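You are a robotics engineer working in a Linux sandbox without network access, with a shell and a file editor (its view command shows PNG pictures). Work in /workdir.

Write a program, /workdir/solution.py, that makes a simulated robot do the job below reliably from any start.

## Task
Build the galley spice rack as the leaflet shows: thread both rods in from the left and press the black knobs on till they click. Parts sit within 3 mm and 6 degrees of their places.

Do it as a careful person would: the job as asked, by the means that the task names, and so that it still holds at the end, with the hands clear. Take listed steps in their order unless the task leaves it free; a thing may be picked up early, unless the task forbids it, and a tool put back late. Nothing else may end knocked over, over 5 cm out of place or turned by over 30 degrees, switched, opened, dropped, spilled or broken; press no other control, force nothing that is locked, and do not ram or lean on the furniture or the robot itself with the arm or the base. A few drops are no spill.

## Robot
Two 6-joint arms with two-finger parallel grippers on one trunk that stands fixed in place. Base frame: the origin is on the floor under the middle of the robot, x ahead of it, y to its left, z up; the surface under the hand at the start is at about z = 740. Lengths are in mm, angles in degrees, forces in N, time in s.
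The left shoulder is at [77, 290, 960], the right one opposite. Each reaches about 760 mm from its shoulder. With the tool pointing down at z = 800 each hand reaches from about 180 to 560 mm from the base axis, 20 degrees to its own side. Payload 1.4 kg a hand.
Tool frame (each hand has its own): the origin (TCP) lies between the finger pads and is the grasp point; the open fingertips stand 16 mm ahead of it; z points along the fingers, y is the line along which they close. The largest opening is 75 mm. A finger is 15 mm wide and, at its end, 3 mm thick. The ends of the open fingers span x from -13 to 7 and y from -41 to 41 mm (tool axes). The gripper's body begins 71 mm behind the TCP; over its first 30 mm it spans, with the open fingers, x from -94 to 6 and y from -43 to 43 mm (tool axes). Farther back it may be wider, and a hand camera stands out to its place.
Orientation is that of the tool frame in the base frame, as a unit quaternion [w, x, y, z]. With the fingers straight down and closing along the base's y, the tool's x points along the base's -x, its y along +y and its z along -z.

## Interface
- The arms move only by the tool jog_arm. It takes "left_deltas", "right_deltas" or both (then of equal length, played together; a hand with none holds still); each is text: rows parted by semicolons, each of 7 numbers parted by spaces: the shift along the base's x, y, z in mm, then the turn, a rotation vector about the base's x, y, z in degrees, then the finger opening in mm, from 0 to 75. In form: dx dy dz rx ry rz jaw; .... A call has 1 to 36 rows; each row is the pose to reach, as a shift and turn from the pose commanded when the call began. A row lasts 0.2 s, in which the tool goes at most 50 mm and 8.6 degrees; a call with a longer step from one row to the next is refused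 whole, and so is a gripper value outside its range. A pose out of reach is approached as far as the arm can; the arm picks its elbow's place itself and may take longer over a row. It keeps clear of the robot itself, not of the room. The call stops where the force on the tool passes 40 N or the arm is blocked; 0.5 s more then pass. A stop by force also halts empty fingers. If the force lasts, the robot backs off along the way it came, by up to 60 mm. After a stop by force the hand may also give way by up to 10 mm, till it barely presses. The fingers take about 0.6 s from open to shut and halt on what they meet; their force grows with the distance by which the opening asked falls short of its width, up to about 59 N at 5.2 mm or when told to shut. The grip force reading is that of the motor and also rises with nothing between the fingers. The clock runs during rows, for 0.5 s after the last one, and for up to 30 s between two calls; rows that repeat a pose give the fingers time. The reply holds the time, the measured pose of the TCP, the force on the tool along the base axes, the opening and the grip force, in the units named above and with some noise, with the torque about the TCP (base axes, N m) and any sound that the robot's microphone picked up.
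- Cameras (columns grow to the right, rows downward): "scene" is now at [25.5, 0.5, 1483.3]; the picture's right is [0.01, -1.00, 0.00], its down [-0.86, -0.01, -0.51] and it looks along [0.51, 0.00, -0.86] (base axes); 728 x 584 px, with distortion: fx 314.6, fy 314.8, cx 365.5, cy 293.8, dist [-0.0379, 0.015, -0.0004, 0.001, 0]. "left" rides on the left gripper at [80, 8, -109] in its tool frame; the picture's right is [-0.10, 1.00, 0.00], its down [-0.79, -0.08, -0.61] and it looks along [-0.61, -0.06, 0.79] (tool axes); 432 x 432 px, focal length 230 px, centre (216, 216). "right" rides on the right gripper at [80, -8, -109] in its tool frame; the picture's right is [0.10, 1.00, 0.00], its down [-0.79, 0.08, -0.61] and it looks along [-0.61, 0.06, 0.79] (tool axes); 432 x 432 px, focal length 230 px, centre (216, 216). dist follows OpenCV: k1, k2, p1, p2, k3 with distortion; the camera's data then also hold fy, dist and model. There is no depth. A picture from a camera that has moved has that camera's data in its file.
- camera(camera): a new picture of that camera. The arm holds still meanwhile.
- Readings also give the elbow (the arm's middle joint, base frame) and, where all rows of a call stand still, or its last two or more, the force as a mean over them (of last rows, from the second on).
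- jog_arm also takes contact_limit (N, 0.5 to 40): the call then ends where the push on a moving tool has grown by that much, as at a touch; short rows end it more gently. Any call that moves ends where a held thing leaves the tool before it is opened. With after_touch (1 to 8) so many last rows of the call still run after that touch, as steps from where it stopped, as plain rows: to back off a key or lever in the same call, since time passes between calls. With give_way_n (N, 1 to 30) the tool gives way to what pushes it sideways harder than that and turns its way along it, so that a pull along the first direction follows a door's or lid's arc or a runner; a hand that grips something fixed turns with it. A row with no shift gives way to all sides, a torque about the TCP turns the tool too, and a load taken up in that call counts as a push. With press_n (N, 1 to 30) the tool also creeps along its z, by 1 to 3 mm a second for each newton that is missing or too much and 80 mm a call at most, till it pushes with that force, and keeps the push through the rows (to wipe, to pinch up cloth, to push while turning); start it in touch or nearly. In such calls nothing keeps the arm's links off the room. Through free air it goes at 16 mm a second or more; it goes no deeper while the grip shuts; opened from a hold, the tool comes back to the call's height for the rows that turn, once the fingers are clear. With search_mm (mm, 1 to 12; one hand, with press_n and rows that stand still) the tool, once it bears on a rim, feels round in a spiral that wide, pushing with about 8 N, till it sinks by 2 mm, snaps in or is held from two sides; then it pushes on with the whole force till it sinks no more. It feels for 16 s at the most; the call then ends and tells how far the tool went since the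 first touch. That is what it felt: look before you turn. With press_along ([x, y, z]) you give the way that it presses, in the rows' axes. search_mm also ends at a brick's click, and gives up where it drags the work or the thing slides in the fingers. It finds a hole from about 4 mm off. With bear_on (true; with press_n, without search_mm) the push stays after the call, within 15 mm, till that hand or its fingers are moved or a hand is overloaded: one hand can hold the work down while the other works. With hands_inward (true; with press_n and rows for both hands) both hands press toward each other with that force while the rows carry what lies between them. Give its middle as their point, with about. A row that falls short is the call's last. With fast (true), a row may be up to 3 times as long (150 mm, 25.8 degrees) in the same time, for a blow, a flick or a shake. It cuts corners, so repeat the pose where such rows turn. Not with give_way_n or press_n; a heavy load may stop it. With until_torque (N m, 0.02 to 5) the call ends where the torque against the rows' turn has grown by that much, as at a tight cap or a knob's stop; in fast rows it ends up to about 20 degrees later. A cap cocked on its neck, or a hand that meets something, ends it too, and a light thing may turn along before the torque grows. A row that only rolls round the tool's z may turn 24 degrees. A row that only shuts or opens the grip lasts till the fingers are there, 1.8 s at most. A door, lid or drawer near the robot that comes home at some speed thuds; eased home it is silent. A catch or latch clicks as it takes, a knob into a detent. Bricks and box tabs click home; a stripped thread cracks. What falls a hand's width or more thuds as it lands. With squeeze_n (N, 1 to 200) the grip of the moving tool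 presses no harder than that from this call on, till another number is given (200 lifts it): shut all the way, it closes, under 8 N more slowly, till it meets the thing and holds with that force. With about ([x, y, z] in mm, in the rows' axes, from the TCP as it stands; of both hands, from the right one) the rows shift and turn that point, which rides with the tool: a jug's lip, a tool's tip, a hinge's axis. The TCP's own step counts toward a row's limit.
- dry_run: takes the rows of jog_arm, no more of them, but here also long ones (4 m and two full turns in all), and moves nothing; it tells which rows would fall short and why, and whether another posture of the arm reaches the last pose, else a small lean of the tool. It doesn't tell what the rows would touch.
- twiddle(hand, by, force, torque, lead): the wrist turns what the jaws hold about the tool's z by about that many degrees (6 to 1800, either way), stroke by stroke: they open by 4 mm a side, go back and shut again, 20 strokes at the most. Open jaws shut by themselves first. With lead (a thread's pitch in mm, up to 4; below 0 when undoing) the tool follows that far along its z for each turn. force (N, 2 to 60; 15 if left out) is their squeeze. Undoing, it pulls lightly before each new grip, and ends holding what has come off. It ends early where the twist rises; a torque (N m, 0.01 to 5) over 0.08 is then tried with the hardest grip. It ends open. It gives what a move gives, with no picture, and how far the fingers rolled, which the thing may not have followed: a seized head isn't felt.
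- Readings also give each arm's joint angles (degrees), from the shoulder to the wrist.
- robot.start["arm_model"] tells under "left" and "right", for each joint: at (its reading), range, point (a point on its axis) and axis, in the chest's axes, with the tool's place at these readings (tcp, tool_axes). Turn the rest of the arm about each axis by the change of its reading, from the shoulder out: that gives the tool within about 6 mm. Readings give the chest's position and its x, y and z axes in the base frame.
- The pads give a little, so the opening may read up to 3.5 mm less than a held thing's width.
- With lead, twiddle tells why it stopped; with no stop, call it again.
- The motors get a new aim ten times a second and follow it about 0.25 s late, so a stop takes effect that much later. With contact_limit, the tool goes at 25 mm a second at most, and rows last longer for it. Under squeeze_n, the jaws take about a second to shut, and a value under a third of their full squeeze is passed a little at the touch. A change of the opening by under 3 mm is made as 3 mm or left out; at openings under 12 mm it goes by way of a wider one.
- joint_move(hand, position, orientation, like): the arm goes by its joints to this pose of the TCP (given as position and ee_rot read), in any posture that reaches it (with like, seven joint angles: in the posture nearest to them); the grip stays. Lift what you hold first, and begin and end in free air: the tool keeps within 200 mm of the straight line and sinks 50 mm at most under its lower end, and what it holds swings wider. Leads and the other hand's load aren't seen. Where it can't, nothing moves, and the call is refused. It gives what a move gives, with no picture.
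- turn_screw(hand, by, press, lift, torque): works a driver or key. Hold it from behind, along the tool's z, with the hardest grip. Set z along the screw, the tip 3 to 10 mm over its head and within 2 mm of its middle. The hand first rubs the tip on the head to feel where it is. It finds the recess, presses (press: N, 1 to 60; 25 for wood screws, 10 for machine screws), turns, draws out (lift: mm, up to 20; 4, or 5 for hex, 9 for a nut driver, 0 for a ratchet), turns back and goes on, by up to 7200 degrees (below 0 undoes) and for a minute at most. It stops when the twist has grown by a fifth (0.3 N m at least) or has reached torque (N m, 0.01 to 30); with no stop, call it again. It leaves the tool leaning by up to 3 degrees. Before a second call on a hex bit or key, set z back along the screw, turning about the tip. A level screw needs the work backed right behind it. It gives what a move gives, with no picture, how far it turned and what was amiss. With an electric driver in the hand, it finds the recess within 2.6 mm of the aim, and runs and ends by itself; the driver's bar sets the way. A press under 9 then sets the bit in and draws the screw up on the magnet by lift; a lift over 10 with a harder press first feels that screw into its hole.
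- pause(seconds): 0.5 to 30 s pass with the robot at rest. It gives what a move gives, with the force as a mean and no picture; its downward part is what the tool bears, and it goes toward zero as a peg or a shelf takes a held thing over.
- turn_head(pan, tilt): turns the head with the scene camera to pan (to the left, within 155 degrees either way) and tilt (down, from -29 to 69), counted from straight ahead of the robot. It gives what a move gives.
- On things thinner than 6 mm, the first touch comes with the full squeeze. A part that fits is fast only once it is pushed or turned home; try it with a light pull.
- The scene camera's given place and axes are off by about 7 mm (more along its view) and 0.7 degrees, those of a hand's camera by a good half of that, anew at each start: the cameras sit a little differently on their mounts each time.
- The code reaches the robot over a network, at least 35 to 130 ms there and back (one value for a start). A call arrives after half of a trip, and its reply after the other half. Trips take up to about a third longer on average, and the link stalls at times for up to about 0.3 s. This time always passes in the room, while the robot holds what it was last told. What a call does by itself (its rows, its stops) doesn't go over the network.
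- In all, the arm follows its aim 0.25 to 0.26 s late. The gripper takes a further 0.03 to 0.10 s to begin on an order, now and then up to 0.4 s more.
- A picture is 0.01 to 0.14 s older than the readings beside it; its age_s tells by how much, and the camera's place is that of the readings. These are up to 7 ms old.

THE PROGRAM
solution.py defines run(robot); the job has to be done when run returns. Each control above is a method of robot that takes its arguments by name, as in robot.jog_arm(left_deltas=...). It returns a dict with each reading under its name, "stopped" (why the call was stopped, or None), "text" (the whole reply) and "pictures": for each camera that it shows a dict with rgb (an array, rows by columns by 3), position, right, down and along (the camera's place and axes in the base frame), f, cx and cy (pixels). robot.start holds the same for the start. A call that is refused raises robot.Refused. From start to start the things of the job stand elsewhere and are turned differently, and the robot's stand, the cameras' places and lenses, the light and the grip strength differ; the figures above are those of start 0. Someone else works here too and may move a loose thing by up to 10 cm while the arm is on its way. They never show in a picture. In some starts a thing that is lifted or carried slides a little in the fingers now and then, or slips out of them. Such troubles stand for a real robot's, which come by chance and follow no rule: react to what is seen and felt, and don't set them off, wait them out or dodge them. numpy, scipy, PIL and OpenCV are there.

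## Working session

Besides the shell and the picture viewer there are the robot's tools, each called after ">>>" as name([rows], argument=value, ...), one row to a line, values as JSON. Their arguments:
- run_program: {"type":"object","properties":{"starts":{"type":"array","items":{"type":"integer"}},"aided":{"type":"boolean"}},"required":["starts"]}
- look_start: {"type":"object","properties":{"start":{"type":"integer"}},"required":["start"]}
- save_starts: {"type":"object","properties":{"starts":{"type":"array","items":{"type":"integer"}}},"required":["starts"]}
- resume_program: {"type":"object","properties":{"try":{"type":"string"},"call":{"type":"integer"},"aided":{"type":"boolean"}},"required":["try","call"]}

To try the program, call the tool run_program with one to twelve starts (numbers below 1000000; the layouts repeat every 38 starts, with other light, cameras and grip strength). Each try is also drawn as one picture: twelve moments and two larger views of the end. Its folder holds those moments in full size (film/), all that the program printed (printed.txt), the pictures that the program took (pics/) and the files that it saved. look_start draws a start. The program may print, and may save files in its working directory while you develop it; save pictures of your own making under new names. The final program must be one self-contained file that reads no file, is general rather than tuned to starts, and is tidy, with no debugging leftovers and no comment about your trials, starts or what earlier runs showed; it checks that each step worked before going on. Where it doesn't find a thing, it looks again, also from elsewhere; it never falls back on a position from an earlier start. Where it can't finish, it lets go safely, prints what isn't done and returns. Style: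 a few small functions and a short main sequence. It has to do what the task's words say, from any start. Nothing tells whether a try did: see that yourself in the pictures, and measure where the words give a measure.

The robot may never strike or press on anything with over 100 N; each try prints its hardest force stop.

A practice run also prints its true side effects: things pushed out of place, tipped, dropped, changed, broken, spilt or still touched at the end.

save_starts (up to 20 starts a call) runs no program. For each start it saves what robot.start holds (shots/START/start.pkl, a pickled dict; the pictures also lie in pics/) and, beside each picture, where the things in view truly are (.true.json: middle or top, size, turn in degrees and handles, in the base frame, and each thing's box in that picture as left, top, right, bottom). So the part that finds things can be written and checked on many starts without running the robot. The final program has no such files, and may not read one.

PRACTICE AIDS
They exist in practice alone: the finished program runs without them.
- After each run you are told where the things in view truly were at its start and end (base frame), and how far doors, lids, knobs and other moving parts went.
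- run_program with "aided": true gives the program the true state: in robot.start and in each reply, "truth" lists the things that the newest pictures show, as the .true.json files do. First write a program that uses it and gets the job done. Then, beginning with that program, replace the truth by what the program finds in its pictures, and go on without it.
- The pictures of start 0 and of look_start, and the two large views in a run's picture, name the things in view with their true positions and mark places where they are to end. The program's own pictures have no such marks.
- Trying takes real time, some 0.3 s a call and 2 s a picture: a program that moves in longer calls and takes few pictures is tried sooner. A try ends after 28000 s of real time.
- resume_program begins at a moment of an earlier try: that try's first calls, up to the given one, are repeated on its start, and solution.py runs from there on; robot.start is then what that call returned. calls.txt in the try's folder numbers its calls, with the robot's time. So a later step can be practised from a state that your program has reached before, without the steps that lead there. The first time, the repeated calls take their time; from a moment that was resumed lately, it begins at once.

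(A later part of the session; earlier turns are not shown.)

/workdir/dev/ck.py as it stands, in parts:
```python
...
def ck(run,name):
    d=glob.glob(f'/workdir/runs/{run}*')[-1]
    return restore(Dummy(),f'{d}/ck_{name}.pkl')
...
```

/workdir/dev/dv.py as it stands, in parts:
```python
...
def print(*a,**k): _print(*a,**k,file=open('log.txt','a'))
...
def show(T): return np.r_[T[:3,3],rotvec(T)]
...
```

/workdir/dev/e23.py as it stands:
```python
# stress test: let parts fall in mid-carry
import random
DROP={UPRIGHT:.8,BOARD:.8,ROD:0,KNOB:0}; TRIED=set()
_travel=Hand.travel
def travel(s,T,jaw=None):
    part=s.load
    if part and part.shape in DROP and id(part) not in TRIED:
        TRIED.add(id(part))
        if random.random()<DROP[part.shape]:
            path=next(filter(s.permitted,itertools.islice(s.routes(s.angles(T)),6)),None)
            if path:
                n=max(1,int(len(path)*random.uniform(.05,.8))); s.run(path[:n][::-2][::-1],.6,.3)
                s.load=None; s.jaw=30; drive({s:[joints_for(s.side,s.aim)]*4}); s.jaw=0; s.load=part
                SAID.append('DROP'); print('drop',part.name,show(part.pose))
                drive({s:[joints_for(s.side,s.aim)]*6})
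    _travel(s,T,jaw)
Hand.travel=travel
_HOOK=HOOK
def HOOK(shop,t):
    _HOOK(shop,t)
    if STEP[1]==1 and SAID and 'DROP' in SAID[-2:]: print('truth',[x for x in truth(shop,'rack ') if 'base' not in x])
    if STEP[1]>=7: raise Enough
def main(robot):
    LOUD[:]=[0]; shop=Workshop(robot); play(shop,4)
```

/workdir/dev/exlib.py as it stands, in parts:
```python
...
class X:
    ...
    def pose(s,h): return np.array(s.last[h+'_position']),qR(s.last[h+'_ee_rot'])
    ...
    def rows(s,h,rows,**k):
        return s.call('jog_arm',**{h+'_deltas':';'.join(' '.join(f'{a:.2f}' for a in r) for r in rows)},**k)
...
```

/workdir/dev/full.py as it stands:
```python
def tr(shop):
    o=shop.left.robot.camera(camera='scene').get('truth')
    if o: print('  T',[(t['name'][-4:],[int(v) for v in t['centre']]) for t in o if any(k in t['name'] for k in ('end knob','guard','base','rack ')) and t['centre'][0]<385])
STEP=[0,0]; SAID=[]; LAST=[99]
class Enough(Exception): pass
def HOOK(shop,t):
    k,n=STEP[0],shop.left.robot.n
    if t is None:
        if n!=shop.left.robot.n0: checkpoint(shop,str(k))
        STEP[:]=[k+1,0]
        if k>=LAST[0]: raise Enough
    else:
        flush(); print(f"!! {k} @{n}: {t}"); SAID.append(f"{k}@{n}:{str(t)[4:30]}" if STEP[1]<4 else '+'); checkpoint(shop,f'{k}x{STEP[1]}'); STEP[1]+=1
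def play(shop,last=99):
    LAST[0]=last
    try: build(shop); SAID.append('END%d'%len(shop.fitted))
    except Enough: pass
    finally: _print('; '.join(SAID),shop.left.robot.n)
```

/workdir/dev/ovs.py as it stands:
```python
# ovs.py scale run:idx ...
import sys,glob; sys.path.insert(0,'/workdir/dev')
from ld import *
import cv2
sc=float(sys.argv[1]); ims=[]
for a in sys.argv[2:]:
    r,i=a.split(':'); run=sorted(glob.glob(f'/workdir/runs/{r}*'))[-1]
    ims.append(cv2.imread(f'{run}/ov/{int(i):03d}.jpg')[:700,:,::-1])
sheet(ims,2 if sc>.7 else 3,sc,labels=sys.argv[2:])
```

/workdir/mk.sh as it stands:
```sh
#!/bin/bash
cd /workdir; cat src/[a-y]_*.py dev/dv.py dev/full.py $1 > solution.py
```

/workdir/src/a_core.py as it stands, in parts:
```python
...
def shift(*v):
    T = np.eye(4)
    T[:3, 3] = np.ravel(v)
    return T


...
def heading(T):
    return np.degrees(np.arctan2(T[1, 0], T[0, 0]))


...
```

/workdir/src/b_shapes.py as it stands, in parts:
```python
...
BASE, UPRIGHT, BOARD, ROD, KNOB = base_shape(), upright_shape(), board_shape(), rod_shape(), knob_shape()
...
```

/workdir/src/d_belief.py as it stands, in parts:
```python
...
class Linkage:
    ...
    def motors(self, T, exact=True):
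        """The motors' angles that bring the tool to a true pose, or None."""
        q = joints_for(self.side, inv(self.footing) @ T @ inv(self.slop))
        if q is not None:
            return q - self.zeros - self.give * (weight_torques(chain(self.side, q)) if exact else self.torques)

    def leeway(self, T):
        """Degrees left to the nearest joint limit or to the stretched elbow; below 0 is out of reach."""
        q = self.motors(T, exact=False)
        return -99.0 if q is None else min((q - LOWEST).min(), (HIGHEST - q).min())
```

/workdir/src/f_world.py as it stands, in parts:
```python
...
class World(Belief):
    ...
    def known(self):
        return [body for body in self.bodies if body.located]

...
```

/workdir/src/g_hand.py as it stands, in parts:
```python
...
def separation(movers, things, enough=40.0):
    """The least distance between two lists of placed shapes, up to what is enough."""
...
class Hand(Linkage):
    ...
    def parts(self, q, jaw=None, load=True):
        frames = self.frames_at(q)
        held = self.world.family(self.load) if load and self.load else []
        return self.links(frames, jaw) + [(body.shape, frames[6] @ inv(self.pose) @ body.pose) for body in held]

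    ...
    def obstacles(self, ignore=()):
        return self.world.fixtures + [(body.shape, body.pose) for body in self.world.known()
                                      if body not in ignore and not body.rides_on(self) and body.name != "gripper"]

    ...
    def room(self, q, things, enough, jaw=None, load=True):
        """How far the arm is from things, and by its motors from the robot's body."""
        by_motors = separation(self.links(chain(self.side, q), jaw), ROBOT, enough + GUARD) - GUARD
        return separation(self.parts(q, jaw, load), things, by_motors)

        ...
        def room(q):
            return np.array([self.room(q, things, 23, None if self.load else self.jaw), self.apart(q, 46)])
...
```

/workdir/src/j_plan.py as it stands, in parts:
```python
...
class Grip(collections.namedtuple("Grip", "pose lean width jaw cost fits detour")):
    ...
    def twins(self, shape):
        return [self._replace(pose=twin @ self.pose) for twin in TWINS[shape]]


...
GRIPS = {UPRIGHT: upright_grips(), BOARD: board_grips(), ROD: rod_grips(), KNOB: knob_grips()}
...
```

View /workdir/pics/m.png

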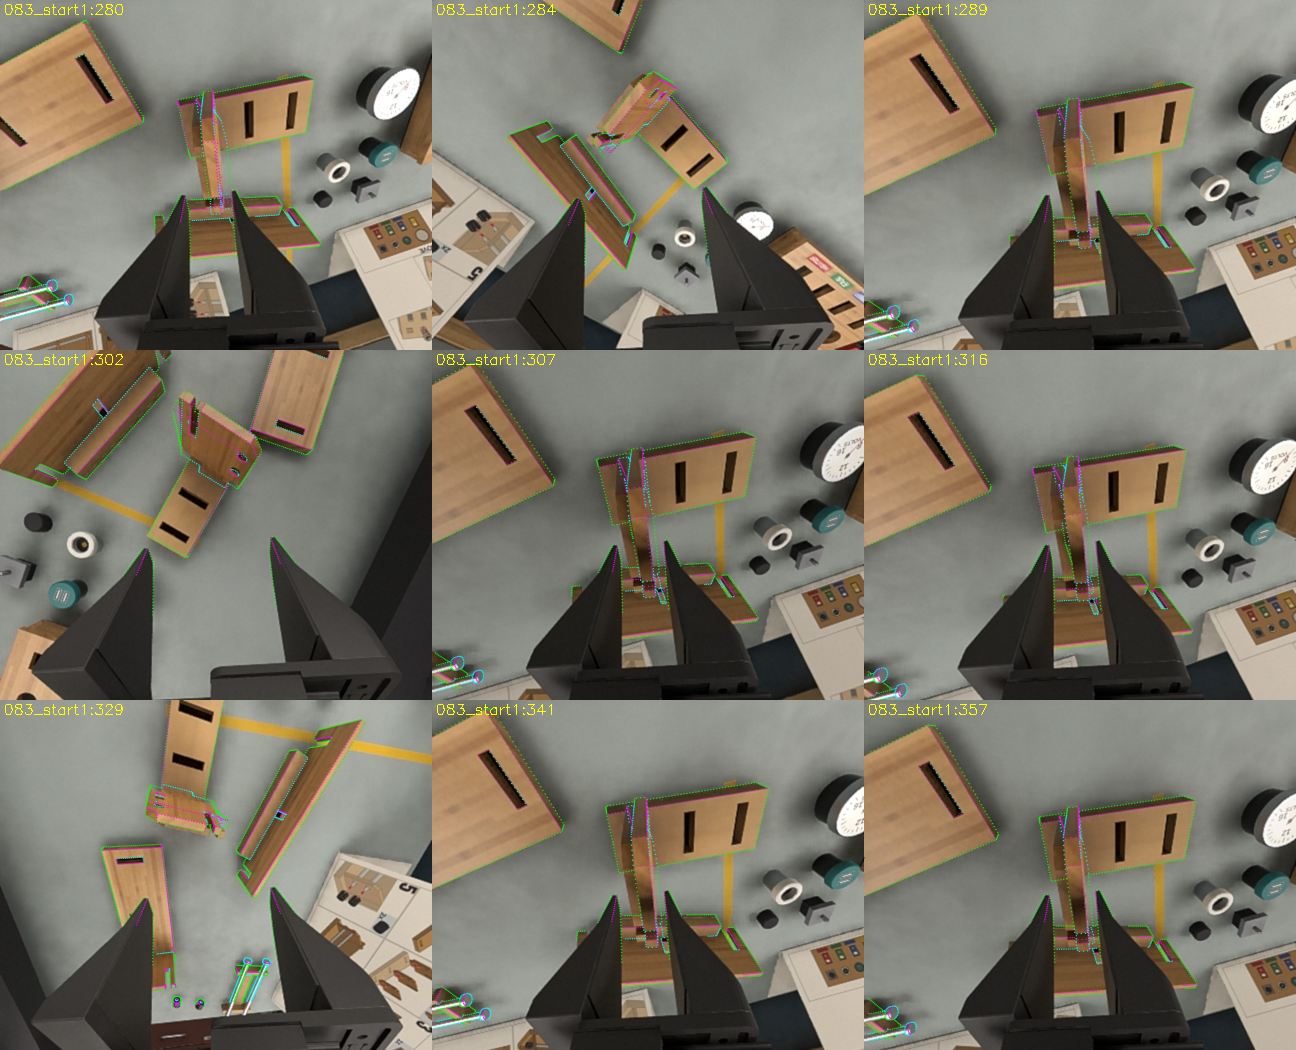

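```bash
cd /workdir && sed -e 's/DROP={UPRIGHT:.8,BOARD:.8,ROD:0,KNOB:0}/DROP={UPRIGHT:0,BOARD:0,ROD:.5,KNOB:.7}/' -e "s/truth(shop,'rack ') if 'base' not in x/truth(shop,'rail')/" -e 's/play(shop,4)/play(shop)/' dev/e23.py > dev/e25.py && ./mk.sh dev/e25.py
```

```text
(no output)
```

>>> run_program(starts=[9,10,11,12,13,14,15,16], aided=true)

```text
start 9: the program ran to its end; ended at 1155 s after 537 calls; force stops 0; side effects: none; picture: runs/084_start9/film.png
truly, at the start (base frame, mm): spice rack base middle [387.0, -104.0, 749.0], turned -37.0 degrees; rack upright middle [390.0, 155.0, 797.0], turned -75.0 degrees; rack upright middle [403.0, 105.0, 797.0], turned -75.0 degrees; rack upright middle [416.0, 54.0, 797.0], turned -75.0 degrees; rack back board middle [544.0, 153.0, 788.0], turned -72.0 degrees; guard rail rod middle [544.0, -170.0, 761.0], turned -88.0 degrees; guard rail rod middle [592.0, -168.0, 761.0], turned -88.0 degrees; rail end knob middle [364.0, -243.0, 750.0], turned 110.0 degrees; rail end knob middle [524.0, -315.0, 750.0], turned 103.0 degrees; battery gauge middle [430.0, 390.0, 759.0], turned -90.0 degrees; rail rest middle [568.0, -166.0, 751.0], turned -88.0 degrees; charging outlet middle [515.0, 400.0, 760.0], turned -90.0 degrees; switch panel middle [470.0, 585.0, 765.0], turned -90.0 degrees; power outlet middle [515.0, 330.0, 760.0], turned -90.0 degrees; upright holder middle [396.0, 103.0, 751.0], turned -75.0 degrees; dimmer unit middle [590.0, 400.0, 762.0], turned -90.0 degrees
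truly, at the end (base frame, mm): spice rack base middle [322.0, -99.0, 749.0], turned -81.0 degrees; rack upright middle [307.0, 0.0, 792.0], turned -80.0 degrees; rack upright middle [324.0, -99.0, 792.0], turned -81.0 degrees; rack upright middle [340.0, -198.0, 792.0], turned -81.0 degrees; rack back board middle [351.0, -95.0, 801.0], turned -81.0 degrees; guard rail rod middle [296.0, -106.0, 785.0], turned -171.0 degrees; guard rail rod middle [296.0, -106.0, 817.0], turned 9.0 degrees; rail end knob middle [315.0, -217.0, 785.0], turned 11.0 degrees; rail end knob middle [315.0, -217.0, 817.0], turned 10.0 degrees; battery gauge middle [430.0, 390.0, 759.0], turned -90.0 degrees; charging outlet middle [515.0, 400.0, 760.0], turned -90.0 degrees; power outlet middle [515.0, 330.0, 760.0], turned -90.0 degrees; switch panel middle [470.0, 585.0, 765.0], turned -90.0 degrees; upright holder middle [396.0, 103.0, 751.0], turned -75.0 degrees; dimmer unit middle [590.0, 400.0, 762.0], turned -90.0 degrees; dimmer knob middle [590.0, 330.0, 750.0], turned -90.0 degrees
2@147:upright doesn't go into it; DROP; 7@331:rod is not where it was; DROP; 10@473:knob is not where it was; END8 537

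start 10: the program ran to its end; ended at 1173 s after 549 calls; force stops 0; side effects: none; picture: runs/084_start10/film.png
truly, at the start (base frame, mm): spice rack base middle [386.0, -51.0, 749.0], turned 29.0 degrees; rack upright middle [387.0, 231.0, 797.0], turned -78.0 degrees; rack upright middle [398.0, 180.0, 797.0], turned -78.0 degrees; rack upright middle [409.0, 129.0, 797.0], turned -78.0 degrees; rack back board middle [579.0, 129.0, 788.0], turned -98.0 degrees; guard rail rod middle [595.0, -201.0, 761.0], turned -114.0 degrees; guard rail rod middle [638.0, -220.0, 761.0], turned -114.0 degrees; rail end knob middle [408.0, -189.0, 750.0], turned 63.0 degrees; rail end knob middle [424.0, -233.0, 750.0], turned 85.0 degrees; upright holder middle [391.0, 178.0, 751.0], turned -78.0 degrees; back board holder middle [579.0, 129.0, 752.0], turned -98.0 degrees
truly, at the end (base frame, mm): spice rack base middle [315.0, -39.0, 749.0], turned -80.0 degrees; rack upright middle [334.0, -138.0, 792.0], turned -80.0 degrees; rack upright middle [316.0, -39.0, 792.0], turned -80.0 degrees; rack upright middle [299.0, 59.0, 793.0], turned -80.0 degrees; rack back board middle [344.0, -34.0, 801.0], turned -80.0 degrees; guard rail rod middle [290.0, -47.0, 785.0], turned -170.0 degrees; guard rail rod middle [289.0, -47.0, 817.0], turned -170.0 degrees; rail end knob middle [309.0, -158.0, 817.0], turned -173.0 degrees; rail end knob middle [309.0, -158.0, 785.0], turned 10.0 degrees; battery gauge middle [480.0, 440.0, 759.0], turned -90.0 degrees; upright holder middle [391.0, 178.0, 751.0], turned -78.0 degrees; power outlet middle [565.0, 380.0, 760.0], turned -90.0 degrees; charging outlet middle [565.0, 450.0, 760.0], turned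 -90.0 degrees; switch panel middle [520.0, 635.0, 765.0], turned -90.0 degrees; dimmer knob middle [640.0, 380.0, 750.0], turned -90.0 degrees; dimmer unit middle [640.0, 450.0, 762.0], turned -90.0 degrees
2@176:base is not where it was; DROP; 9@425:knob is not where it was; END8 549

start 11: the program ran to its end; ended at 1021 s after 460 calls; force stops 0; side effects: none; picture: runs/084_start11/film.png
truly, at the start (base frame, mm): spice rack base middle [449.0, 58.0, 749.0], turned 163.0 degrees; rack upright middle [403.0, 338.0, 797.0], turned -64.0 degrees; rack upright middle [426.0, 292.0, 797.0], turned -64.0 degrees; rack upright middle [449.0, 245.0, 797.0], turned -64.0 degrees; rack back board middle [601.0, 279.0, 788.0], turned -59.0 degrees; guard rail rod middle [623.0, -123.0, 761.0], turned -88.0 degrees; guard rail rod middle [671.0, -121.0, 761.0], turned -88.0 degrees; rail end knob middle [533.0, -169.0, 750.0], turned 108.0 degrees; rail end knob middle [518.0, -109.0, 750.0], turned 125.0 degrees; upright holder middle [420.0, 289.0, 751.0], turned -64.0 degrees; back board holder middle [601.0, 279.0, 752.0], turned -59.0 degrees; battery gauge middle [480.0, 490.0, 759.0], turned -90.0 degrees; power outlet middle [565.0, 430.0, 760.0], turned -90.0 degrees; charging outlet middle [565.0, 500.0, 760.0], turned -90.0 degrees; dimmer knob middle [640.0, 430.0, 750.0], turned -90.0 degrees
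truly, at the end (base frame, mm): spice rack base middle [321.0, -35.0, 749.0], turned -91.0 degrees; rack upright middle [322.0, -35.0, 792.0], turned -91.0 degrees; rack upright middle [323.0, 65.0, 792.0], turned -91.0 degrees; rack upright middle [321.0, -136.0, 793.0], turned -90.0 degrees; rack back board middle [350.0, -36.0, 801.0], turned -90.0 degrees; guard rail rod middle [595.0, 169.0, 758.0], turned 16.0 degrees; guard rail rod middle [294.0, -38.0, 785.0], turned 179.0 degrees; rail end knob middle [533.0, -169.0, 750.0], turned 108.0 degrees; rail end knob middle [518.0, -109.0, 750.0], turned 125.0 degrees; upright holder middle [420.0, 289.0, 751.0], turned -64.0 degrees; battery gauge middle [480.0, 490.0, 759.0], turned -90.0 degrees; rail rest middle [645.0, -123.0, 751.0], turned -88.0 degrees; power outlet middle [565.0, 430.0, 760.0], turned -90.0 degrees; charging outlet middle [565.0, 500.0, 760.0], turned -90.0 degrees; back board holder middle [599.0, 278.0, 752.0], turned -59.0 degrees; dimmer knob middle [640.0, 430.0, 750.0], turned -90.0 degrees
DROP; 5@279:rod is not where it was; 7@371:and can take the rod; 7@383:and can take the rod; 7@391:and can take the rod; 7@426:and can take the rod; +; +; + 460

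start 12: the program ran to its end; ended at 1136 s after 508 calls; force stops 0; side effects: none; picture: runs/084_start12/film.png
truly, at the start (base frame, mm): spice rack base middle [405.0, -78.0, 749.0], turned -157.0 degrees; rack upright middle [506.0, 170.0, 797.0], turned -115.0 degrees; rack upright middle [484.0, 123.0, 797.0], turned -115.0 degrees; rack upright middle [461.0, 76.0, 797.0], turned -115.0 degrees; rack back board middle [628.0, 82.0, 788.0], turned -109.0 degrees; guard rail rod middle [570.0, -223.0, 761.0], turned -87.0 degrees; guard rail rod middle [618.0, -221.0, 761.0], turned -87.0 degrees; rail end knob middle [475.0, -196.0, 750.0], turned 75.0 degrees; rail end knob middle [505.0, -258.0, 750.0], turned 71.0 degrees; battery gauge middle [480.0, 390.0, 759.0], turned -90.0 degrees; rail rest middle [594.0, -220.0, 751.0], turned -87.0 degrees; switch panel middle [520.0, 585.0, 765.0], turned -90.0 degrees; charging outlet middle [565.0, 400.0, 760.0], turned -90.0 degrees; power outlet middle [565.0, 330.0, 760.0], turned -90.0 degrees; dimmer unit middle [640.0, 400.0, 762.0], turned -90.0 degrees; upright holder middle [477.0, 126.0, 751.0], turned -115.0 degrees
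truly, at the end (base frame, mm): spice rack base middle [319.0, -34.0, 749.0], turned -90.0 degrees; rack upright middle [319.0, 66.0, 793.0], turned -90.0 degrees; rack upright middle [320.0, -134.0, 793.0], turned -90.0 degrees; rack upright middle [320.0, -34.0, 792.0], turned -90.0 degrees; rack back board middle [348.0, -34.0, 801.0], turned -90.0 degrees; guard rail rod middle [292.0, -37.0, 785.0], turned -180.0 degrees; guard rail rod middle [292.0, -36.0, 817.0], turned 0.0 degrees; rail end knob middle [476.0, -196.0, 750.0], turned 80.0 degrees; rail end knob middle [455.0, -202.0, 750.0], turned -175.0 degrees; battery gauge middle [480.0, 390.0, 759.0], turned -90.0 degrees; charging outlet middle [565.0, 400.0, 760.0], turned -90.0 degrees; power outlet middle [565.0, 330.0, 760.0], turned -90.0 degrees; switch panel middle [520.0, 585.0, 765.0], turned -90.0 degrees; upright holder middle [477.0, 126.0, 751.0], turned -115.0 degrees; rail rest middle [592.0, -219.0, 751.0], turned -88.0 degrees; dimmer unit middle [640.0, 400.0, 762.0], turned -90.0 degrees
2@171:upright doesn't go into it; DROP; 9@434:knob is not where it was; 9@443:and can take the knob; 9@451:and can take the knob; 9@459:and can take the knob; +; +; + 508

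start 13: the program ran to its end; ended at 847 s after 363 calls; force stops 0; side effects: none; picture: runs/084_start13/film.png
truly, at the start (base frame, mm): spice rack base middle [328.0, -41.0, 749.0], turned 45.0 degrees; rack upright middle [429.0, 242.0, 797.0], turned -108.0 degrees; rack upright middle [414.0, 192.0, 797.0], turned -108.0 degrees; rack upright middle [398.0, 143.0, 797.0], turned -108.0 degrees; rack back board middle [591.0, 97.0, 788.0], turned -68.0 degrees; guard rail rod middle [552.0, -188.0, 761.0], turned -116.0 degrees; guard rail rod middle [595.0, -209.0, 761.0], turned -116.0 degrees; rail end knob middle [463.0, -237.0, 750.0], turned 71.0 degrees; rail end knob middle [456.0, -298.0, 750.0], turned 110.0 degrees; battery gauge middle [430.0, 390.0, 759.0], turned -90.0 degrees; rail rest middle [575.0, -196.0, 751.0], turned -116.0 degrees; switch panel middle [470.0, 585.0, 765.0], turned -90.0 degrees; charging outlet middle [515.0, 400.0, 760.0], turned -90.0 degrees; power outlet middle [515.0, 330.0, 760.0], turned -90.0 degrees; upright holder middle [407.0, 194.0, 751.0], turned -108.0 degrees; dimmer unit middle [590.0, 400.0, 762.0], turned -90.0 degrees
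truly, at the end (base frame, mm): spice rack base middle [312.0, -24.0, 749.0], turned -93.0 degrees; rack upright middle [308.0, -124.0, 792.0], turned -93.0 degrees; rack upright middle [318.0, 76.0, 792.0], turned -93.0 degrees; rack upright middle [313.0, -24.0, 792.0], turned -93.0 degrees; rack back board middle [341.0, -26.0, 801.0], turned -93.0 degrees; guard rail rod middle [478.0, 325.0, 747.0], turned 176.0 degrees; guard rail rod middle [622.0, -129.0, 762.0], turned 10.0 degrees; rail end knob middle [463.0, -237.0, 750.0], turned 71.0 degrees; rail end knob middle [456.0, -298.0, 750.0], turned 110.0 degrees; charging outlet middle [515.0, 400.0, 760.0], turned -90.0 degrees; battery gauge middle [427.0, 391.0, 759.0], turned -88.0 degrees; switch panel middle [470.0, 585.0, 765.0], turned -90.0 degrees; dimmer unit middle [590.0, 400.0, 762.0], turned -90.0 degrees; power outlet middle [515.0, 330.0, 760.0], turned -90.0 degrees; dimmer knob middle [590.0, 330.0, 750.0], turned -90.0 degrees; upright holder middle [406.0, 194.0, 751.0], turned -107.0 degrees
DROP; 5@269:rod is not where it was; DROP; 5@302:rod is not where it was; 5@316:rod is not where it was; 5@326:rod is not where it was; +; +; + 363

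start 14: the program ran to its end; ended at 1457 s after 654 calls; force stops 0; side effects: none; picture: runs/084_start14/film.png
truly, at the start (base frame, mm): spice rack base middle [422.0, -37.0, 749.0], turned -124.0 degrees; rack upright middle [490.0, 275.0, 797.0], turned -94.0 degrees; rack upright middle [487.0, 223.0, 797.0], turned -94.0 degrees; rack upright middle [483.0, 171.0, 797.0], turned -94.0 degrees; rack back board middle [610.0, 147.0, 788.0], turned -75.0 degrees; guard rail rod middle [595.0, -154.0, 761.0], turned -106.0 degrees; guard rail rod middle [641.0, -167.0, 761.0], turned -106.0 degrees; rail end knob middle [431.0, -211.0, 750.0], turned 120.0 degrees; rail end knob middle [490.0, -282.0, 750.0], turned 113.0 degrees; battery gauge middle [480.0, 440.0, 759.0], turned -90.0 degrees; charging outlet middle [565.0, 450.0, 760.0], turned -90.0 degrees; switch panel middle [520.0, 635.0, 765.0], turned -90.0 degrees; power outlet middle [565.0, 380.0, 760.0], turned -90.0 degrees; upright holder middle [480.0, 224.0, 751.0], turned -94.0 degrees; rail rest middle [619.0, -158.0, 751.0], turned -106.0 degrees; dimmer unit middle [640.0, 450.0, 762.0], turned -90.0 degrees
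truly, at the end (base frame, mm): spice rack base middle [320.0, -5.0, 749.0], turned -89.0 degrees; rack upright middle [323.0, -105.0, 793.0], turned -89.0 degrees; rack upright middle [319.0, 95.0, 793.0], turned -88.0 degrees; rack upright middle [321.0, -5.0, 792.0], turned -89.0 degrees; rack back board middle [349.0, -4.0, 801.0], turned -89.0 degrees; guard rail rod middle [293.0, -9.0, 817.0], turned -178.0 degrees; guard rail rod middle [293.0, -9.0, 785.0], turned -179.0 degrees; rail end knob middle [295.0, -146.0, 750.0], turned 56.0 degrees; rail end knob middle [478.0, -283.0, 750.0], turned 106.0 degrees; battery gauge middle [480.0, 440.0, 759.0], turned -90.0 degrees; upright holder middle [479.0, 224.0, 751.0], turned -94.0 degrees; rail rest middle [617.0, -161.0, 751.0], turned -105.0 degrees; power outlet middle [565.0, 380.0, 760.0], turned -90.0 degrees; charging outlet middle [565.0, 450.0, 760.0], turned -90.0 degrees; back board holder middle [608.0, 147.0, 752.0], turned -75.0 degrees; switch panel middle [520.0, 635.0, 765.0], turned -90.0 degrees
DROP; 5@259:rod is not where it was; DROP; 9@446:knob is not where it was; 9@483:knob was not found; 9@516:knob was not found; 9@553:knob was not found; +; +; + 654

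start 15: the program ran to its end; ended at 1683 s after 766 calls; force stops 0; side effects: none; picture: runs/084_start15/film.png
truly, at the start (base frame, mm): spice rack base middle [413.0, -84.0, 749.0], turned 6.0 degrees; rack upright middle [298.0, 124.0, 797.0], turned -53.0 degrees; rack upright middle [329.0, 83.0, 797.0], turned -53.0 degrees; rack upright middle [360.0, 41.0, 797.0], turned -53.0 degrees; rack back board middle [548.0, 152.0, 788.0], turned -88.0 degrees; guard rail rod middle [566.0, -203.0, 761.0], turned -90.0 degrees; guard rail rod middle [614.0, -203.0, 761.0], turned -90.0 degrees; rail end knob middle [325.0, -256.0, 750.0], turned 59.0 degrees; rail end knob middle [491.0, -169.0, 750.0], turned 73.0 degrees; upright holder middle [323.0, 79.0, 751.0], turned -53.0 degrees; back board holder middle [548.0, 152.0, 752.0], turned -88.0 degrees; power outlet middle [515.0, 330.0, 760.0], turned -90.0 degrees; battery gauge middle [430.0, 390.0, 759.0], turned -90.0 degrees; rail rest middle [590.0, -200.0, 751.0], turned -90.0 degrees; charging outlet middle [515.0, 400.0, 760.0], turned -90.0 degrees; dimmer knob middle [590.0, 330.0, 750.0], turned -90.0 degrees
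truly, at the end (base frame, mm): spice rack base middle [330.0, -168.0, 749.0], turned -105.0 degrees; rack upright middle [356.0, -72.0, 792.0], turned -104.0 degrees; rack upright middle [305.0, -265.0, 792.0], turned -105.0 degrees; rack upright middle [331.0, -168.0, 792.0], turned -105.0 degrees; rack back board middle [358.0, -175.0, 801.0], turned -105.0 degrees; guard rail rod middle [303.0, -163.0, 785.0], turned 165.0 degrees; guard rail rod middle [303.0, -164.0, 817.0], turned 165.0 degrees; rail end knob middle [275.0, -272.0, 785.0], turned 165.0 degrees; rail end knob middle [274.0, -273.0, 817.0], turned 165.0 degrees; battery gauge middle [430.0, 390.0, 759.0], turned -90.0 degrees; charging outlet middle [515.0, 400.0, 760.0], turned -90.0 degrees; power outlet middle [515.0, 330.0, 760.0], turned -90.0 degrees; switch panel middle [470.0, 585.0, 765.0], turned -90.0 degrees; upright holder middle [323.0, 78.0, 751.0], turned -53.0 degrees; dimmer unit middle [590.0, 400.0, 762.0], turned -90.0 degrees; dimmer knob middle [590.0, 330.0, 750.0], turned -90.0 degrees
DROP; 5@317:rod is not where it was; DROP; 5@343:rod is not where it was; 7@438:rod is not where it was; 7@455:rod is not where it was; 7@460:and can take the rod; DROP; 10@619:knob is not where it was; 10@666:knob doesn't snap on; 10@699:knob doesn't snap on; END8 766

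start 16: the program ran to its end; ended at 1356 s after 590 calls; force stops 0; side effects: sr rail1 on the floor; picture: runs/084_start16/film.png
truly, at the start (base frame, mm): spice rack base middle [331.0, -53.0, 749.0], turned -17.0 degrees; rack upright middle [433.0, 284.0, 797.0], turned -120.0 degrees; rack upright middle [407.0, 239.0, 797.0], turned -120.0 degrees; rack upright middle [381.0, 194.0, 797.0], turned -120.0 degrees; rack back board middle [549.0, 91.0, 788.0], turned -58.0 degrees; guard rail rod middle [544.0, -168.0, 761.0], turned -99.0 degrees; guard rail rod middle [592.0, -175.0, 761.0], turned -99.0 degrees; rail end knob middle [369.0, -156.0, 750.0], turned 82.0 degrees; rail end knob middle [319.0, -221.0, 750.0], turned 71.0 degrees; upright holder middle [401.0, 243.0, 751.0], turned -120.0 degrees; back board holder middle [549.0, 91.0, 752.0], turned -58.0 degrees; rail rest middle [568.0, -169.0, 751.0], turned -99.0 degrees; power outlet middle [515.0, 380.0, 760.0], turned -90.0 degrees; battery gauge middle [430.0, 440.0, 759.0], turned -90.0 degrees; dimmer knob middle [590.0, 380.0, 750.0], turned -90.0 degrees; charging outlet middle [515.0, 450.0, 760.0], turned -90.0 degrees
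truly, at the end (base frame, mm): spice rack base middle [332.0, -4.0, 749.0], turned -90.0 degrees; rack upright middle [332.0, -104.0, 792.0], turned -90.0 degrees; rack upright middle [334.0, 96.0, 793.0], turned -90.0 degrees; rack upright middle [333.0, -4.0, 792.0], turned -90.0 degrees; rack back board middle [361.0, -4.0, 801.0], turned -91.0 degrees; guard rail rod middle [-277.0, 286.0, 7.0], turned -98.0 degrees; guard rail rod middle [305.0, -7.0, 785.0], turned 179.0 degrees; rail end knob middle [426.0, -222.0, 750.0], turned 80.0 degrees; rail end knob middle [319.0, -221.0, 750.0], turned 71.0 degrees; back board holder middle [547.0, 90.0, 752.0], turned -58.0 degrees; leaflet middle [805.0, 43.0, 873.0], turned -95.0 degrees; rail rest middle [566.0, -173.0, 751.0], turned -99.0 degrees; dimmer knob middle [590.0, 380.0, 750.0], turned -90.0 degrees; upright holder middle [401.0, 243.0, 751.0], turned -120.0 degrees; power outlet middle [515.0, 380.0, 760.0], turned -90.0 degrees; dimmer unit middle [590.0, 450.0, 762.0], turned -90.0 degrees
1@161:upright doesn't go into it; DROP; 5@301:rod is not where it was; 5@333:rod was not found; 5@357:rod was not found; 7@453:rod is not where it was; 7@485:rod was not found; 7@496:rod is not where it was; 7@512:and can take the rod; +; +; + 590
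```

```bash
cd /workdir && grep -H "^!!" runs/06[5-9]*/log.txt runs/07[0-8]*/log.txt | sed -e 's/runs\///' -e 's/\/log.txt:!!//' | grep -E "not where|not found" | awk '{print $1,$2,$3,$5}' | tr '\n' ';'; echo; grep -H "thud" runs/06[5-9]*/log.txt runs/07[0-8]*/log.txt | cut -c1-80; ls -d runs/06[5-9]* runs/07[0-8]* runs/081* | wc -l
```

```text
065_start4 1 set upright;065_start4 7 thread rod;066_start1 5 thread rod;066_start1 5 thread rod;066_start5 4 slide the;067_start1 5 @335: rod;067_start10 4 @253: back;067_start10 4 @273: back;067_start10 4 @299: back;067_start10 10 @541: knob;067_start11 5 @281: rod;067_start11 5 @308: rod;067_start11 10 @532: knob;067_start11 10 @548: knob;067_start6 7 @346: rod;067_start6 9 @464: knob;067_start6 9 @470: knob;067_start6 9 @480: knob;067_start6 9 @488: knob;067_start6 9 @496: knob;067_start9 7 @327: rod;067_start9 7 @349: rod;067_start9 10 @492: knob;068_start22 1 @176: upright;068_start22 2 @230: base;068_start25 10 @547: knob;068_start25 10 @573: base;068_start33 5 @306: rod;068_start6 2 @149: base;068_start8 1 @87: base;068_start8 7 @411: rod;069_start17 9 @473: knob;069_start18 9 @611: knob;069_start18 10 @677: knob;069_start34 4 @269: back;069_start34 4 @283: back;069_start34 4 @293: back;069_start34 4 @303: back;069_start34 4 @313: back;069_start34 4 @323: back;069_start34 4 @333: back;069_start34 4 @343: back;069_start34 4 @353: back;069_start34 4 @363: back;069_start34 4 @373: back;069_start34 4 @383: back;069_start34 4 @393: back;069_start34 4 @403: back;069_start53 2 @183: upright;069_start53 3 @248: upright;069_start53 4 @323: back;069_start53 10 @632: base;069_start53 10 @662: base;069_start53 10 @685: base;069_start53 10 @708: base;069_start53 10 @731: base;069_start53 10 @754: base;069_start53 10 @777: base;069_start53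 10 @800: base;069_start53 10 @823: base;076_start17 9 @523: knob;076_start17 10 @627: knob;076_start24 5 @364: rod;076_start24 5 @389: rod;076_start26 1 @84: base;076_start26 5 @358: rod;076_start26 7 @478: rod;076_start29 7 @388: rod;076_start30 5 @363: rod;076_start31 5 @289: rod;076_start31 5 @315: rod;076_start31 5 @341: rod;076_start31 9 @534: knob;076_start32 1 @127: upright;076_start34 1 @117: base;076_start34 3 @187: upright;076_start34 3 @211: upright;076_start34 3 @235: upright;076_start34 3 @258: upright;076_start34 3 @279: upright;076_start34 3 @304: upright;076_start34 3 @330: upright;076_start34 3 @353: upright;076_start34 3 @376: upright;076_start34 3 @401: upright;076_start34 3 @424: upright;076_start34 3 @447: upright;076_start34 3 @473: upright;076_start34 3 @496: upright;076_start35 3 @225: upright;076_start35 9 @483: knob;076_start53 7 @382: rod;076_start53 7 @425: rod;
68
```

```bash
cd /workdir && for f in 076_start17 076_start31 076_start35 076_start24 076_start26 076_start29 076_start30 076_start53 069_start17 068_start25 068_start33 068_start8; do echo "## $f"; grep -B2 -A3 -E "^!!.*(rod|knob) is not" runs/$f/log.txt | grep -v "^==" | grep -v '^--' | sed -e 's/  */ /g' | cut -c1-110 | head -12; done
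```

```text
## 076_start17
[take knob right 25.37 1 [ -6.67 0. 10.16 171.67 -0. 54.13]]
[poise 9 [-8.4 5.3 -0.2]]
!! 9 @523: the knob is not where it was
[take knob right 24.41 1 [ -6.67 0. 10.16 171.67 -0. 54.13]]
[doubt 2.57]
[take knob right 25.3 1 [ -7.82 0. 11.8 171.67 -0. 54.13]]
!! 10 @627: the knob is not where it was
 search knob[((0.56), (0.93), 15), ((0.56), (0.92), 15), ((0.56), (0.92), 15), ((0.53), (0.9), 15)]
[take knob right 25.02 1 [ -6.67 0. 10.16 171.67 -0. 54.13]]
## 076_start31
[take rod left 23.61 1 [-96. -4.9 4.9 15.54 140. 57.99]]
!! 5 @289: the rod is not where it was
[take rod left 23.5 1 [-96. -4.9 4.9 15.54 140. 57.99]]
[poise 9 [ 2.2 -1. 4.7]]
!! 5 @315: the rod is not where it was
[take rod left 23.02 1 [-96. -4.9 4.9 15.54 140. 57.99]]
!! 5 @341: the rod is not where it was
[take rod right 20.37 0 [ 35.66 -2.83 4.9 -140. -15.54 57.99]]
[regrip -1000.0]
[take knob right 25.94 1 [ -7.82 0. 11.8 171.67 -0. 54.13]]
!! 9 @534: the knob is not where it was
 search knob[((0.69), (0.94), 28), ((0.69), (0.94), 28), ((0.69), (0.93), 28), ((0.69), (0.93), 28)]
## 076_start35
[take knob right 26.07 1 [ -7.82 0. 11.8 171.67 -0. 54.13]]
!! 9 @483: the knob is not where it was
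 search knob[((0.6), (0.87), 21), ((0.59), (0.87), 21), ((0.58), (0.87), 20), ((0.57), (0.86), 20)]
[take knob right 25.04 1 [ -7.82 0. 11.8 171.67 -0. 54.13]]
## 076_start24
[poise 9 [-6.5 7.3 -3.8]]
[poise 9 [-4. 9.5 -3.1]] [poise 9 [ -7.7 13.9 -14.8]]
!! 5 @364: the rod is not where it was
[take rod left 22.33 1 [-96. -4.9 4.9 15.54 140. 57.99]]
[poise 9 [ 2.4 -1.2 5. ]]
!! 5 @389: the rod is not where it was
[take rod left 22.58 1 [-96. -6. 3.46 20.46 132.27 76.37]]
[doubt 9.27]
## 076_start26
[take rod left 24.0 1 [-96. -1.79 6.69 5.25 148.89 19.6 ]]
[poise 9 [-4.1 4.4 -8.6]]
!! 5 @358: the rod is not where it was
[take rod left 23.92 1 [-96. -1.79 6.69 5.25 148.89 19.6 ]]
[poise 8 [ 1.8 0.6 -1. ]]
[take rod left 22.14 1 [-96. -3.46 6. 10.45 145.55 39. ]]
!! 7 @478: the rod is not where it was
[take rod left 23.15 1 [-96. -3.46 6. 10.45 145.55 39. ]]
[doubt 10.05]
## 076_start29
[take rod left 22.76 1 [-96. -3.46 6. 10.45 145.55 39. ]]
!! 7 @388: the rod is not where it was
[take rod left 23.45 1 [-96. -3.46 6. 10.45 145.55 39. ]]
[doubt 9.59]
## 076_start30
[poise 9 [-6.7 2.7 0.5]]
[poise 9 [-4.2 5.1 -0.2]] [poise 9 [-10.5 13. -14.2]]
!! 5 @363: the rod is not where it was
[take rod left 24.04 1 [-96. -3.46 6. 10.45 145.55 39. ]]
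[poise 9 [ 1.8 -3.1 5.1]]
## 076_start53
[take rod left 19.41 1 [-96. -4.9 4.9 15.54 140. 57.99]]
[poise 9 [ -3.6 5.4 -11.7]]
!! 7 @382: the rod is not where it was
[take rod right 14.04 0 [ 94. -3.46 6. 10.45 -145.55 -39. ]]
[regrip -1000.0]
[poise 9 [ 3.5 -1.9 3.3]]
[poise 9 [ 5.8 -4. 7.7]] [poise 9 [ 3.2 -2.2 4.7]]
!! 7 @425: the rod is not where it was
[regrip -1000.0]
[doubt 11.17]
## 069_start17
[take knob right 24.8 [ -7.82 0. 11.8 171.67 -0. 54.13]]
!! 9 @473: the knob is not where it was
 search knob[((0.39), (0.8), 10), ((0.36), (0.75), 9), ((0.36), (0.73), 10), ((0.37), (0.74), 10)]
[take knob right 24.32 [ -7.82 0. 11.8 171.67 -0. 54.13]]
## 068_start25
[poise 9 [ 5.7 -2.2 7.3]]
[poise 9 [ 7.9 -0.2 7.7]] [poise 9 [9.8 1. 1.2]]
!! 10 @547: the knob is not where it was
[take knob right 5.34 [ -0.79 -0. 9.14 179.83 -0. 7.85]]
[doubt 1.37]
## 068_start33
[take rod left 24.94 [-96. -3.46 6. 10.45 145.55 39. ]]
[poise 8 [ 1.4 2.4 -2.5]] [poise 9 [-1. 3.5 -4.2]]
!! 5 @306: the rod is not where it was
[take rod left 24.7 [-96. -3.46 6. 10.45 145.55 39. ]]
[doubt 11.3]
## 068_start8
[take rod left 15.55 [-96. -4.9 4.9 15.54 140. 57.99]]
[poise 9 [2.6 0. 4.8]]
!! 7 @411: the rod is not where it was
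[take rod right 15.93 [ 95.66 -2.83 4.9 -140. -15.54 57.99]]
[regrip 26.24]
```

```bash
cd /workdir && for s in 12 14 15 13 11; do echo "## $s"; awk '/^drop/{f=1} f' runs/084_start$s/log.txt | grep -v "^==" | sed -e 's/  */ /g' | grep -E "^(drop|truth|!!| search|\[take)" | cut -c1-230 | head -11; done
```

```text
## 12
drop knob [ 440.15 -200.52 793.96 -0.13 -0.3 80.16]
!! 9 @434: the knob is not where it was
truth [([296.0, -3.0, 785.0], -176.0, 90), ([295.0, -3.0, 817.0], 4.0, 90), ([476.0, -196.0, 750.0], 80.0, 90), ([455.0, -202.0, 750.0], -175.0, 90), ([592.0, -219.0, 751.0], -88.0, 0)]
 search knob[((0.58), (0.91), 18), ((0.58), (0.91), 17), ((0.57), (0.9), 17), ((0.57), (0.89), 18)]
[take knob right -999.42 1 [ 1.52 0. 8.52 -0. -145. -0. ]] [take knob left -999.19 1 [ -5.52 0. 8.52 171.67 -0. 54.13]]
!! 9 @443: no hand can take the knob
 search knob[((0.59), (0.92), 18), ((0.59), (0.92), 18), ((0.59), (0.92), 18), ((0.58), (0.91), 18)]
[take knob right -999.6 1 [ -5.52 0. 8.52 171.67 -0. 54.13]] [take knob left -999.25 1 [ -8.8 0. 6.23 0. 145. 0. ]]
!! 9 @451: no hand can take the knob
 search knob[((0.57), (0.93), 16), ((0.57), (0.93), 16), ((0.56), (0.92), 16), ((0.54), (0.88), 16)]
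[take knob left -998.95 1 [ 4.8 -0. 6.23 -171.67 0. 54.13]] [take knob right -999.5 1 [ 1.52 0. 8.52 -0. -145. -0. ]]
## 14
drop rod [386.77 306.66 913.69 -16.17 46.14 -74.7 ]
!! 5 @259: the rod is not where it was
truth [([387.0, 316.0, 747.0], -178.0, 91), ([641.0, -170.0, 761.0], -16.0, 90), ([431.0, -211.0, 750.0], 120.0, 90), ([490.0, -282.0, 750.0], 113.0, 90)]
 search rod[((0.58), (0.66), 71), ((0.48), (0.55), 72), ((0.45), (0.51), 70), ((0.45), (0.51), 71)]
[take rod right 17.6 0 [ 95.66 -1.46 5.46 -153.31 -8.36 63.5 ]]
[take rod left 11.21 1 [-92. 0. 11.5 0. 180. 0. ]]
[take knob right 21.85 1 [ -7.82 0. 11.8 171.67 -0. 54.13]]
drop knob [ 405.83 -198.61 832.56 9.32 6.51 113.41]
!! 9 @446: the knob is not where it was
truth [([293.0, -9.0, 817.0], -178.0, 90), ([293.0, -9.0, 785.0], -179.0, 90), ([295.0, -146.0, 750.0], 56.0, 0), ([478.0, -283.0, 750.0], 106.0, 90), ([617.0, -161.0, 751.0], -105.0, 0)]
 search knob[((0.39), (0.58), 20), ((0.37), (0.55), 21), ((0.35), (0.51), 22), ((0.26), (0.45), 14)]
## 15
drop rod [ 520.11 67.69 1021.84 11.91 18.74 -84.17]
!! 5 @317: the rod is not where it was
truth [([461.0, 102.0, 747.0], 156.0, 91), ([614.0, -203.0, 761.0], 0.0, 90), ([447.0, -257.0, 750.0], 80.0, 90), ([491.0, -169.0, 750.0], 73.0, 90)]
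 search rod[((0.65), (0.71), 106), ((0.46), (0.52), 70), ((0.3), (0.37), 44)]
[take rod left 18.29 1 [-96. -4.9 4.9 15.54 140. 57.99]]
drop rod [606.55 -49.51 959.85 8.28 10.55 -86.62]
!! 5 @343: the rod is not where it was
 search rod[((0.62), (0.69), 85), ((0.53), (0.61), 61), ((0.42), (0.48), 79), ((0.26), (0.31), 56)]
[take rod left 12.55 1 [-92. 0. 11.5 0. 180. 0. ]]
[take rod right -999.21 1 [ 48. 0. 8. 0. 180. 0.]] [take rod left -33.18 1 [ -86. -5.75 9.96 -150. 0. 0. ]]
!! 7 @438: the rod is not where it was
## 13
drop rod [ 450.75 283.21 1053.1 10.93 29.67 -73.24]
!! 5 @269: the rod is not where it was
truth [([478.0, 325.0, 747.0], 176.0, 91), ([594.0, -209.0, 761.0], -27.0, 90), ([463.0, -237.0, 750.0], 71.0, 90), ([456.0, -298.0, 750.0], 110.0, 90)]
 search rod[((0.29), (0.32), 92), ((0.24), (0.26), 98)]
 search rod[((0.3), (0.34), 87)]
 search rod[((0.47), (0.56), 51), ((0.44), (0.51), 57), ((0.41), (0.48), 58), ((0.41), (0.48), 56)]
[take rod left 22.4 1 [-96. -6. 3.46 20.46 132.27 76.37]]
drop rod [ 631.39 -125.94 840.35 -0.07 8.04 -108.01]
!! 5 @302: the rod is not where it was
 search rod[((0.48), (0.54), 88), ((0.4), (0.45), 82), ((0.36), (0.41), 77), ((0.17), (0.2), 58)]
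[take rod left 0.66 1 [-92. 0. 11.5 0. 180. 0. ]]
## 11
drop rod [602.64 164.64 985.19 16.68 10.49 -78. ]
!! 5 @279: the rod is not where it was
truth [([595.0, 169.0, 758.0], 16.0, 98), ([669.0, -122.0, 761.0], 2.0, 90), ([533.0, -169.0, 750.0], 108.0, 90), ([518.0, -109.0, 750.0], 125.0, 90)]
 search rod[((0.33), (0.38), 69), ((0.31), (0.36), 75), ((0.31), (0.35), 77), ((0.27), (0.31), 63)]
 search rod[((0.33), (0.38), 65), ((0.33), (0.37), 73), ((0.3), (0.35), 58), ((0.27), (0.31), 67)]
 search rod[((0.21), (0.29), 27)]
 search rod[((0.51), (0.57), 75), ((0.46), (0.52), 76), ((0.27), (0.31), 72)]
[take rod left 22.52 1 [-96. -4.9 4.9 15.54 140. 57.99]]
[take rod right -999.55 1 [-92. 0. 8. 0. 180. 0.]] [take rod left -999.48 1 [ 30. 0. 8. 0. 180. 0.]]
!! 7 @371: no hand can take the rod
 search rod[((0.41), (0.47), 70), ((0.39), (0.45), 71)]
```

```bash
cd /workdir && cat dev/ck.py dev/ld.py | cut -c1-200; cat > dev/q9.py <<'EOF'
exec(open('/workdir/dev/ck.py').read())
s=ck('084_start12','9x1')
print([ (show(k.pose).round(),round(heading(k.pose))) for k in s.knobs], show(s.base.pose).round())
for u in s.knobs:
    h=s.right; rows=[]
    for g0 in GRIPS[KNOB]:
      for g in g0.twins(KNOB):
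        T=u.pose@g.taken
        lee=min(h.leeway(P) for P in [T, T @ shift(0, 0, -45), shift(0, 0, 35) @ T])
        if T[2,2]<0 and lee>3:
            q=h.motors(T,False); P=h.parts(q,g.jaw,False)
            rows.append((round(h.room(q,h.obstacles(),6,g.jaw,False),1),round(lee),T[:3,2].round(2),[(b.name,float(round(separation(P,[(b.shape,b.pose)],9),1))) for b in s.world.known() if b.name!='gripper' and separation(P,[(b.shape,b.pose)],9)<2],round(separation(P,s.world.fixtures,9))))
    for r in sorted(rows,key=lambda r:-r[0])[:3]: print('    ',r)
EOF
python3 dev/q9.py; python3 dev/ovs.py 0.6 084_start12:$(ls runs/084_start12/ov | grep jpg | awk -F. '$1>434{print $1}' | sed -n 1p) 084_start12:443 084_start14:$(ls runs/084_start14/ov | grep jpg | awk -F. '$1>446{print $1}' | sed -n 4p)
```

```text
# offline: load a checkpoint with a dummy robot
exec(open('/workdir/dev/lk.py').read())
class Dummy:
    n=0; n0=0
    def dry_run(s,**k): return {'text':'ok'}
def ck(run,name):
    d=glob.glob(f'/workdir/runs/{run}*')[-1]
    return restore(Dummy(),f'{d}/ck_{name}.pkl')
def calls(run):
    d=glob.glob(f'/workdir/runs/{run}*')[-1]; n0=int(open(d+'/n0').read())
    return {n0+i+1:c for i,c in enumerate(pickle.load(open(d+'/log.pkl','rb'))[1])}
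import pickle,sys,glob,numpy as np
np.set_printoptions(precision=2,suppress=True,linewidth=170)
def load(run):
    st,log=pickle.load(open(f'/workdir/runs/{run}/log.pkl','rb'))
    last=st; P=[]
    for i,(n,a,o) in enumerate(log):
        if 'left_position' in o: last=o
        if n=='camera' and a['camera']!='scene': P.append(dict(i=i+1,hand=a['camera'],pic=o['pictures'][a['camera']],read=last,truth=o.get('truth')))
    return st,log,P
def truths(st,log):
    return list({(t['name'],tuple(t['centre'])):t for o in [st]+[l[2] for l in log] for t in o.get('truth',[])}.values())
def sheet(ims,cols,scale=1,out='/workdir/pics/m.png',labels=None):
    import cv2
    ims=[cv2.resize(i,None,fx=scale,fy=scale,interpolation=cv2.INTER_AREA if scale<1 else cv2.INTER_CUBIC) if scale!=1 else i.copy() for i in ims]
    h=max(i.shape[0] for i in ims);w=max(i.shape[1] for i in ims); W=np.zeros((h*((len(ims)+cols-1)//cols),w*cols,3),'uint8')
    for k,i in enumerate(ims):
        if labels: cv2.putText(i,str(labels[k]),(3,14),0,0.5,(255,255,0),1)
        W[(k//cols)*h:(k//cols)*h+i.shape[0],(k%cols)*w:(k%cols)*w+i.shape[1]]=i
    cv2.imwrite(out,W[...,::-1])
[(array([ 458., -202.,  749.,    0.,   -0.,   96.]), 96), (array([ 479., -196.,  749.,    0.,    0.,   77.]), 77)] [326.   2. 740.   0.   0. -86.]
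     (6, 34, array([ 0.01, -0.09, -1.  ]), [], 6)
     (6, 27, array([-0.01,  0.09, -1.  ]), [], 6)
     (6, 34, array([ 0.01, -0.09, -1.  ]), [], 6)
     (np.float64(-4.2), 14, array([ 0.1 ,  0.41, -0.91]), [('knob', -4.2)], 1)
     (np.float64(-4.4), 17, array([ 0.13,  0.56, -0.82]), [('knob', -4.4)], 3)
     (np.float64(-4.5), 46, array([ 0.13,  0.56, -0.82]), [('knob', -4.5)], 1)
```

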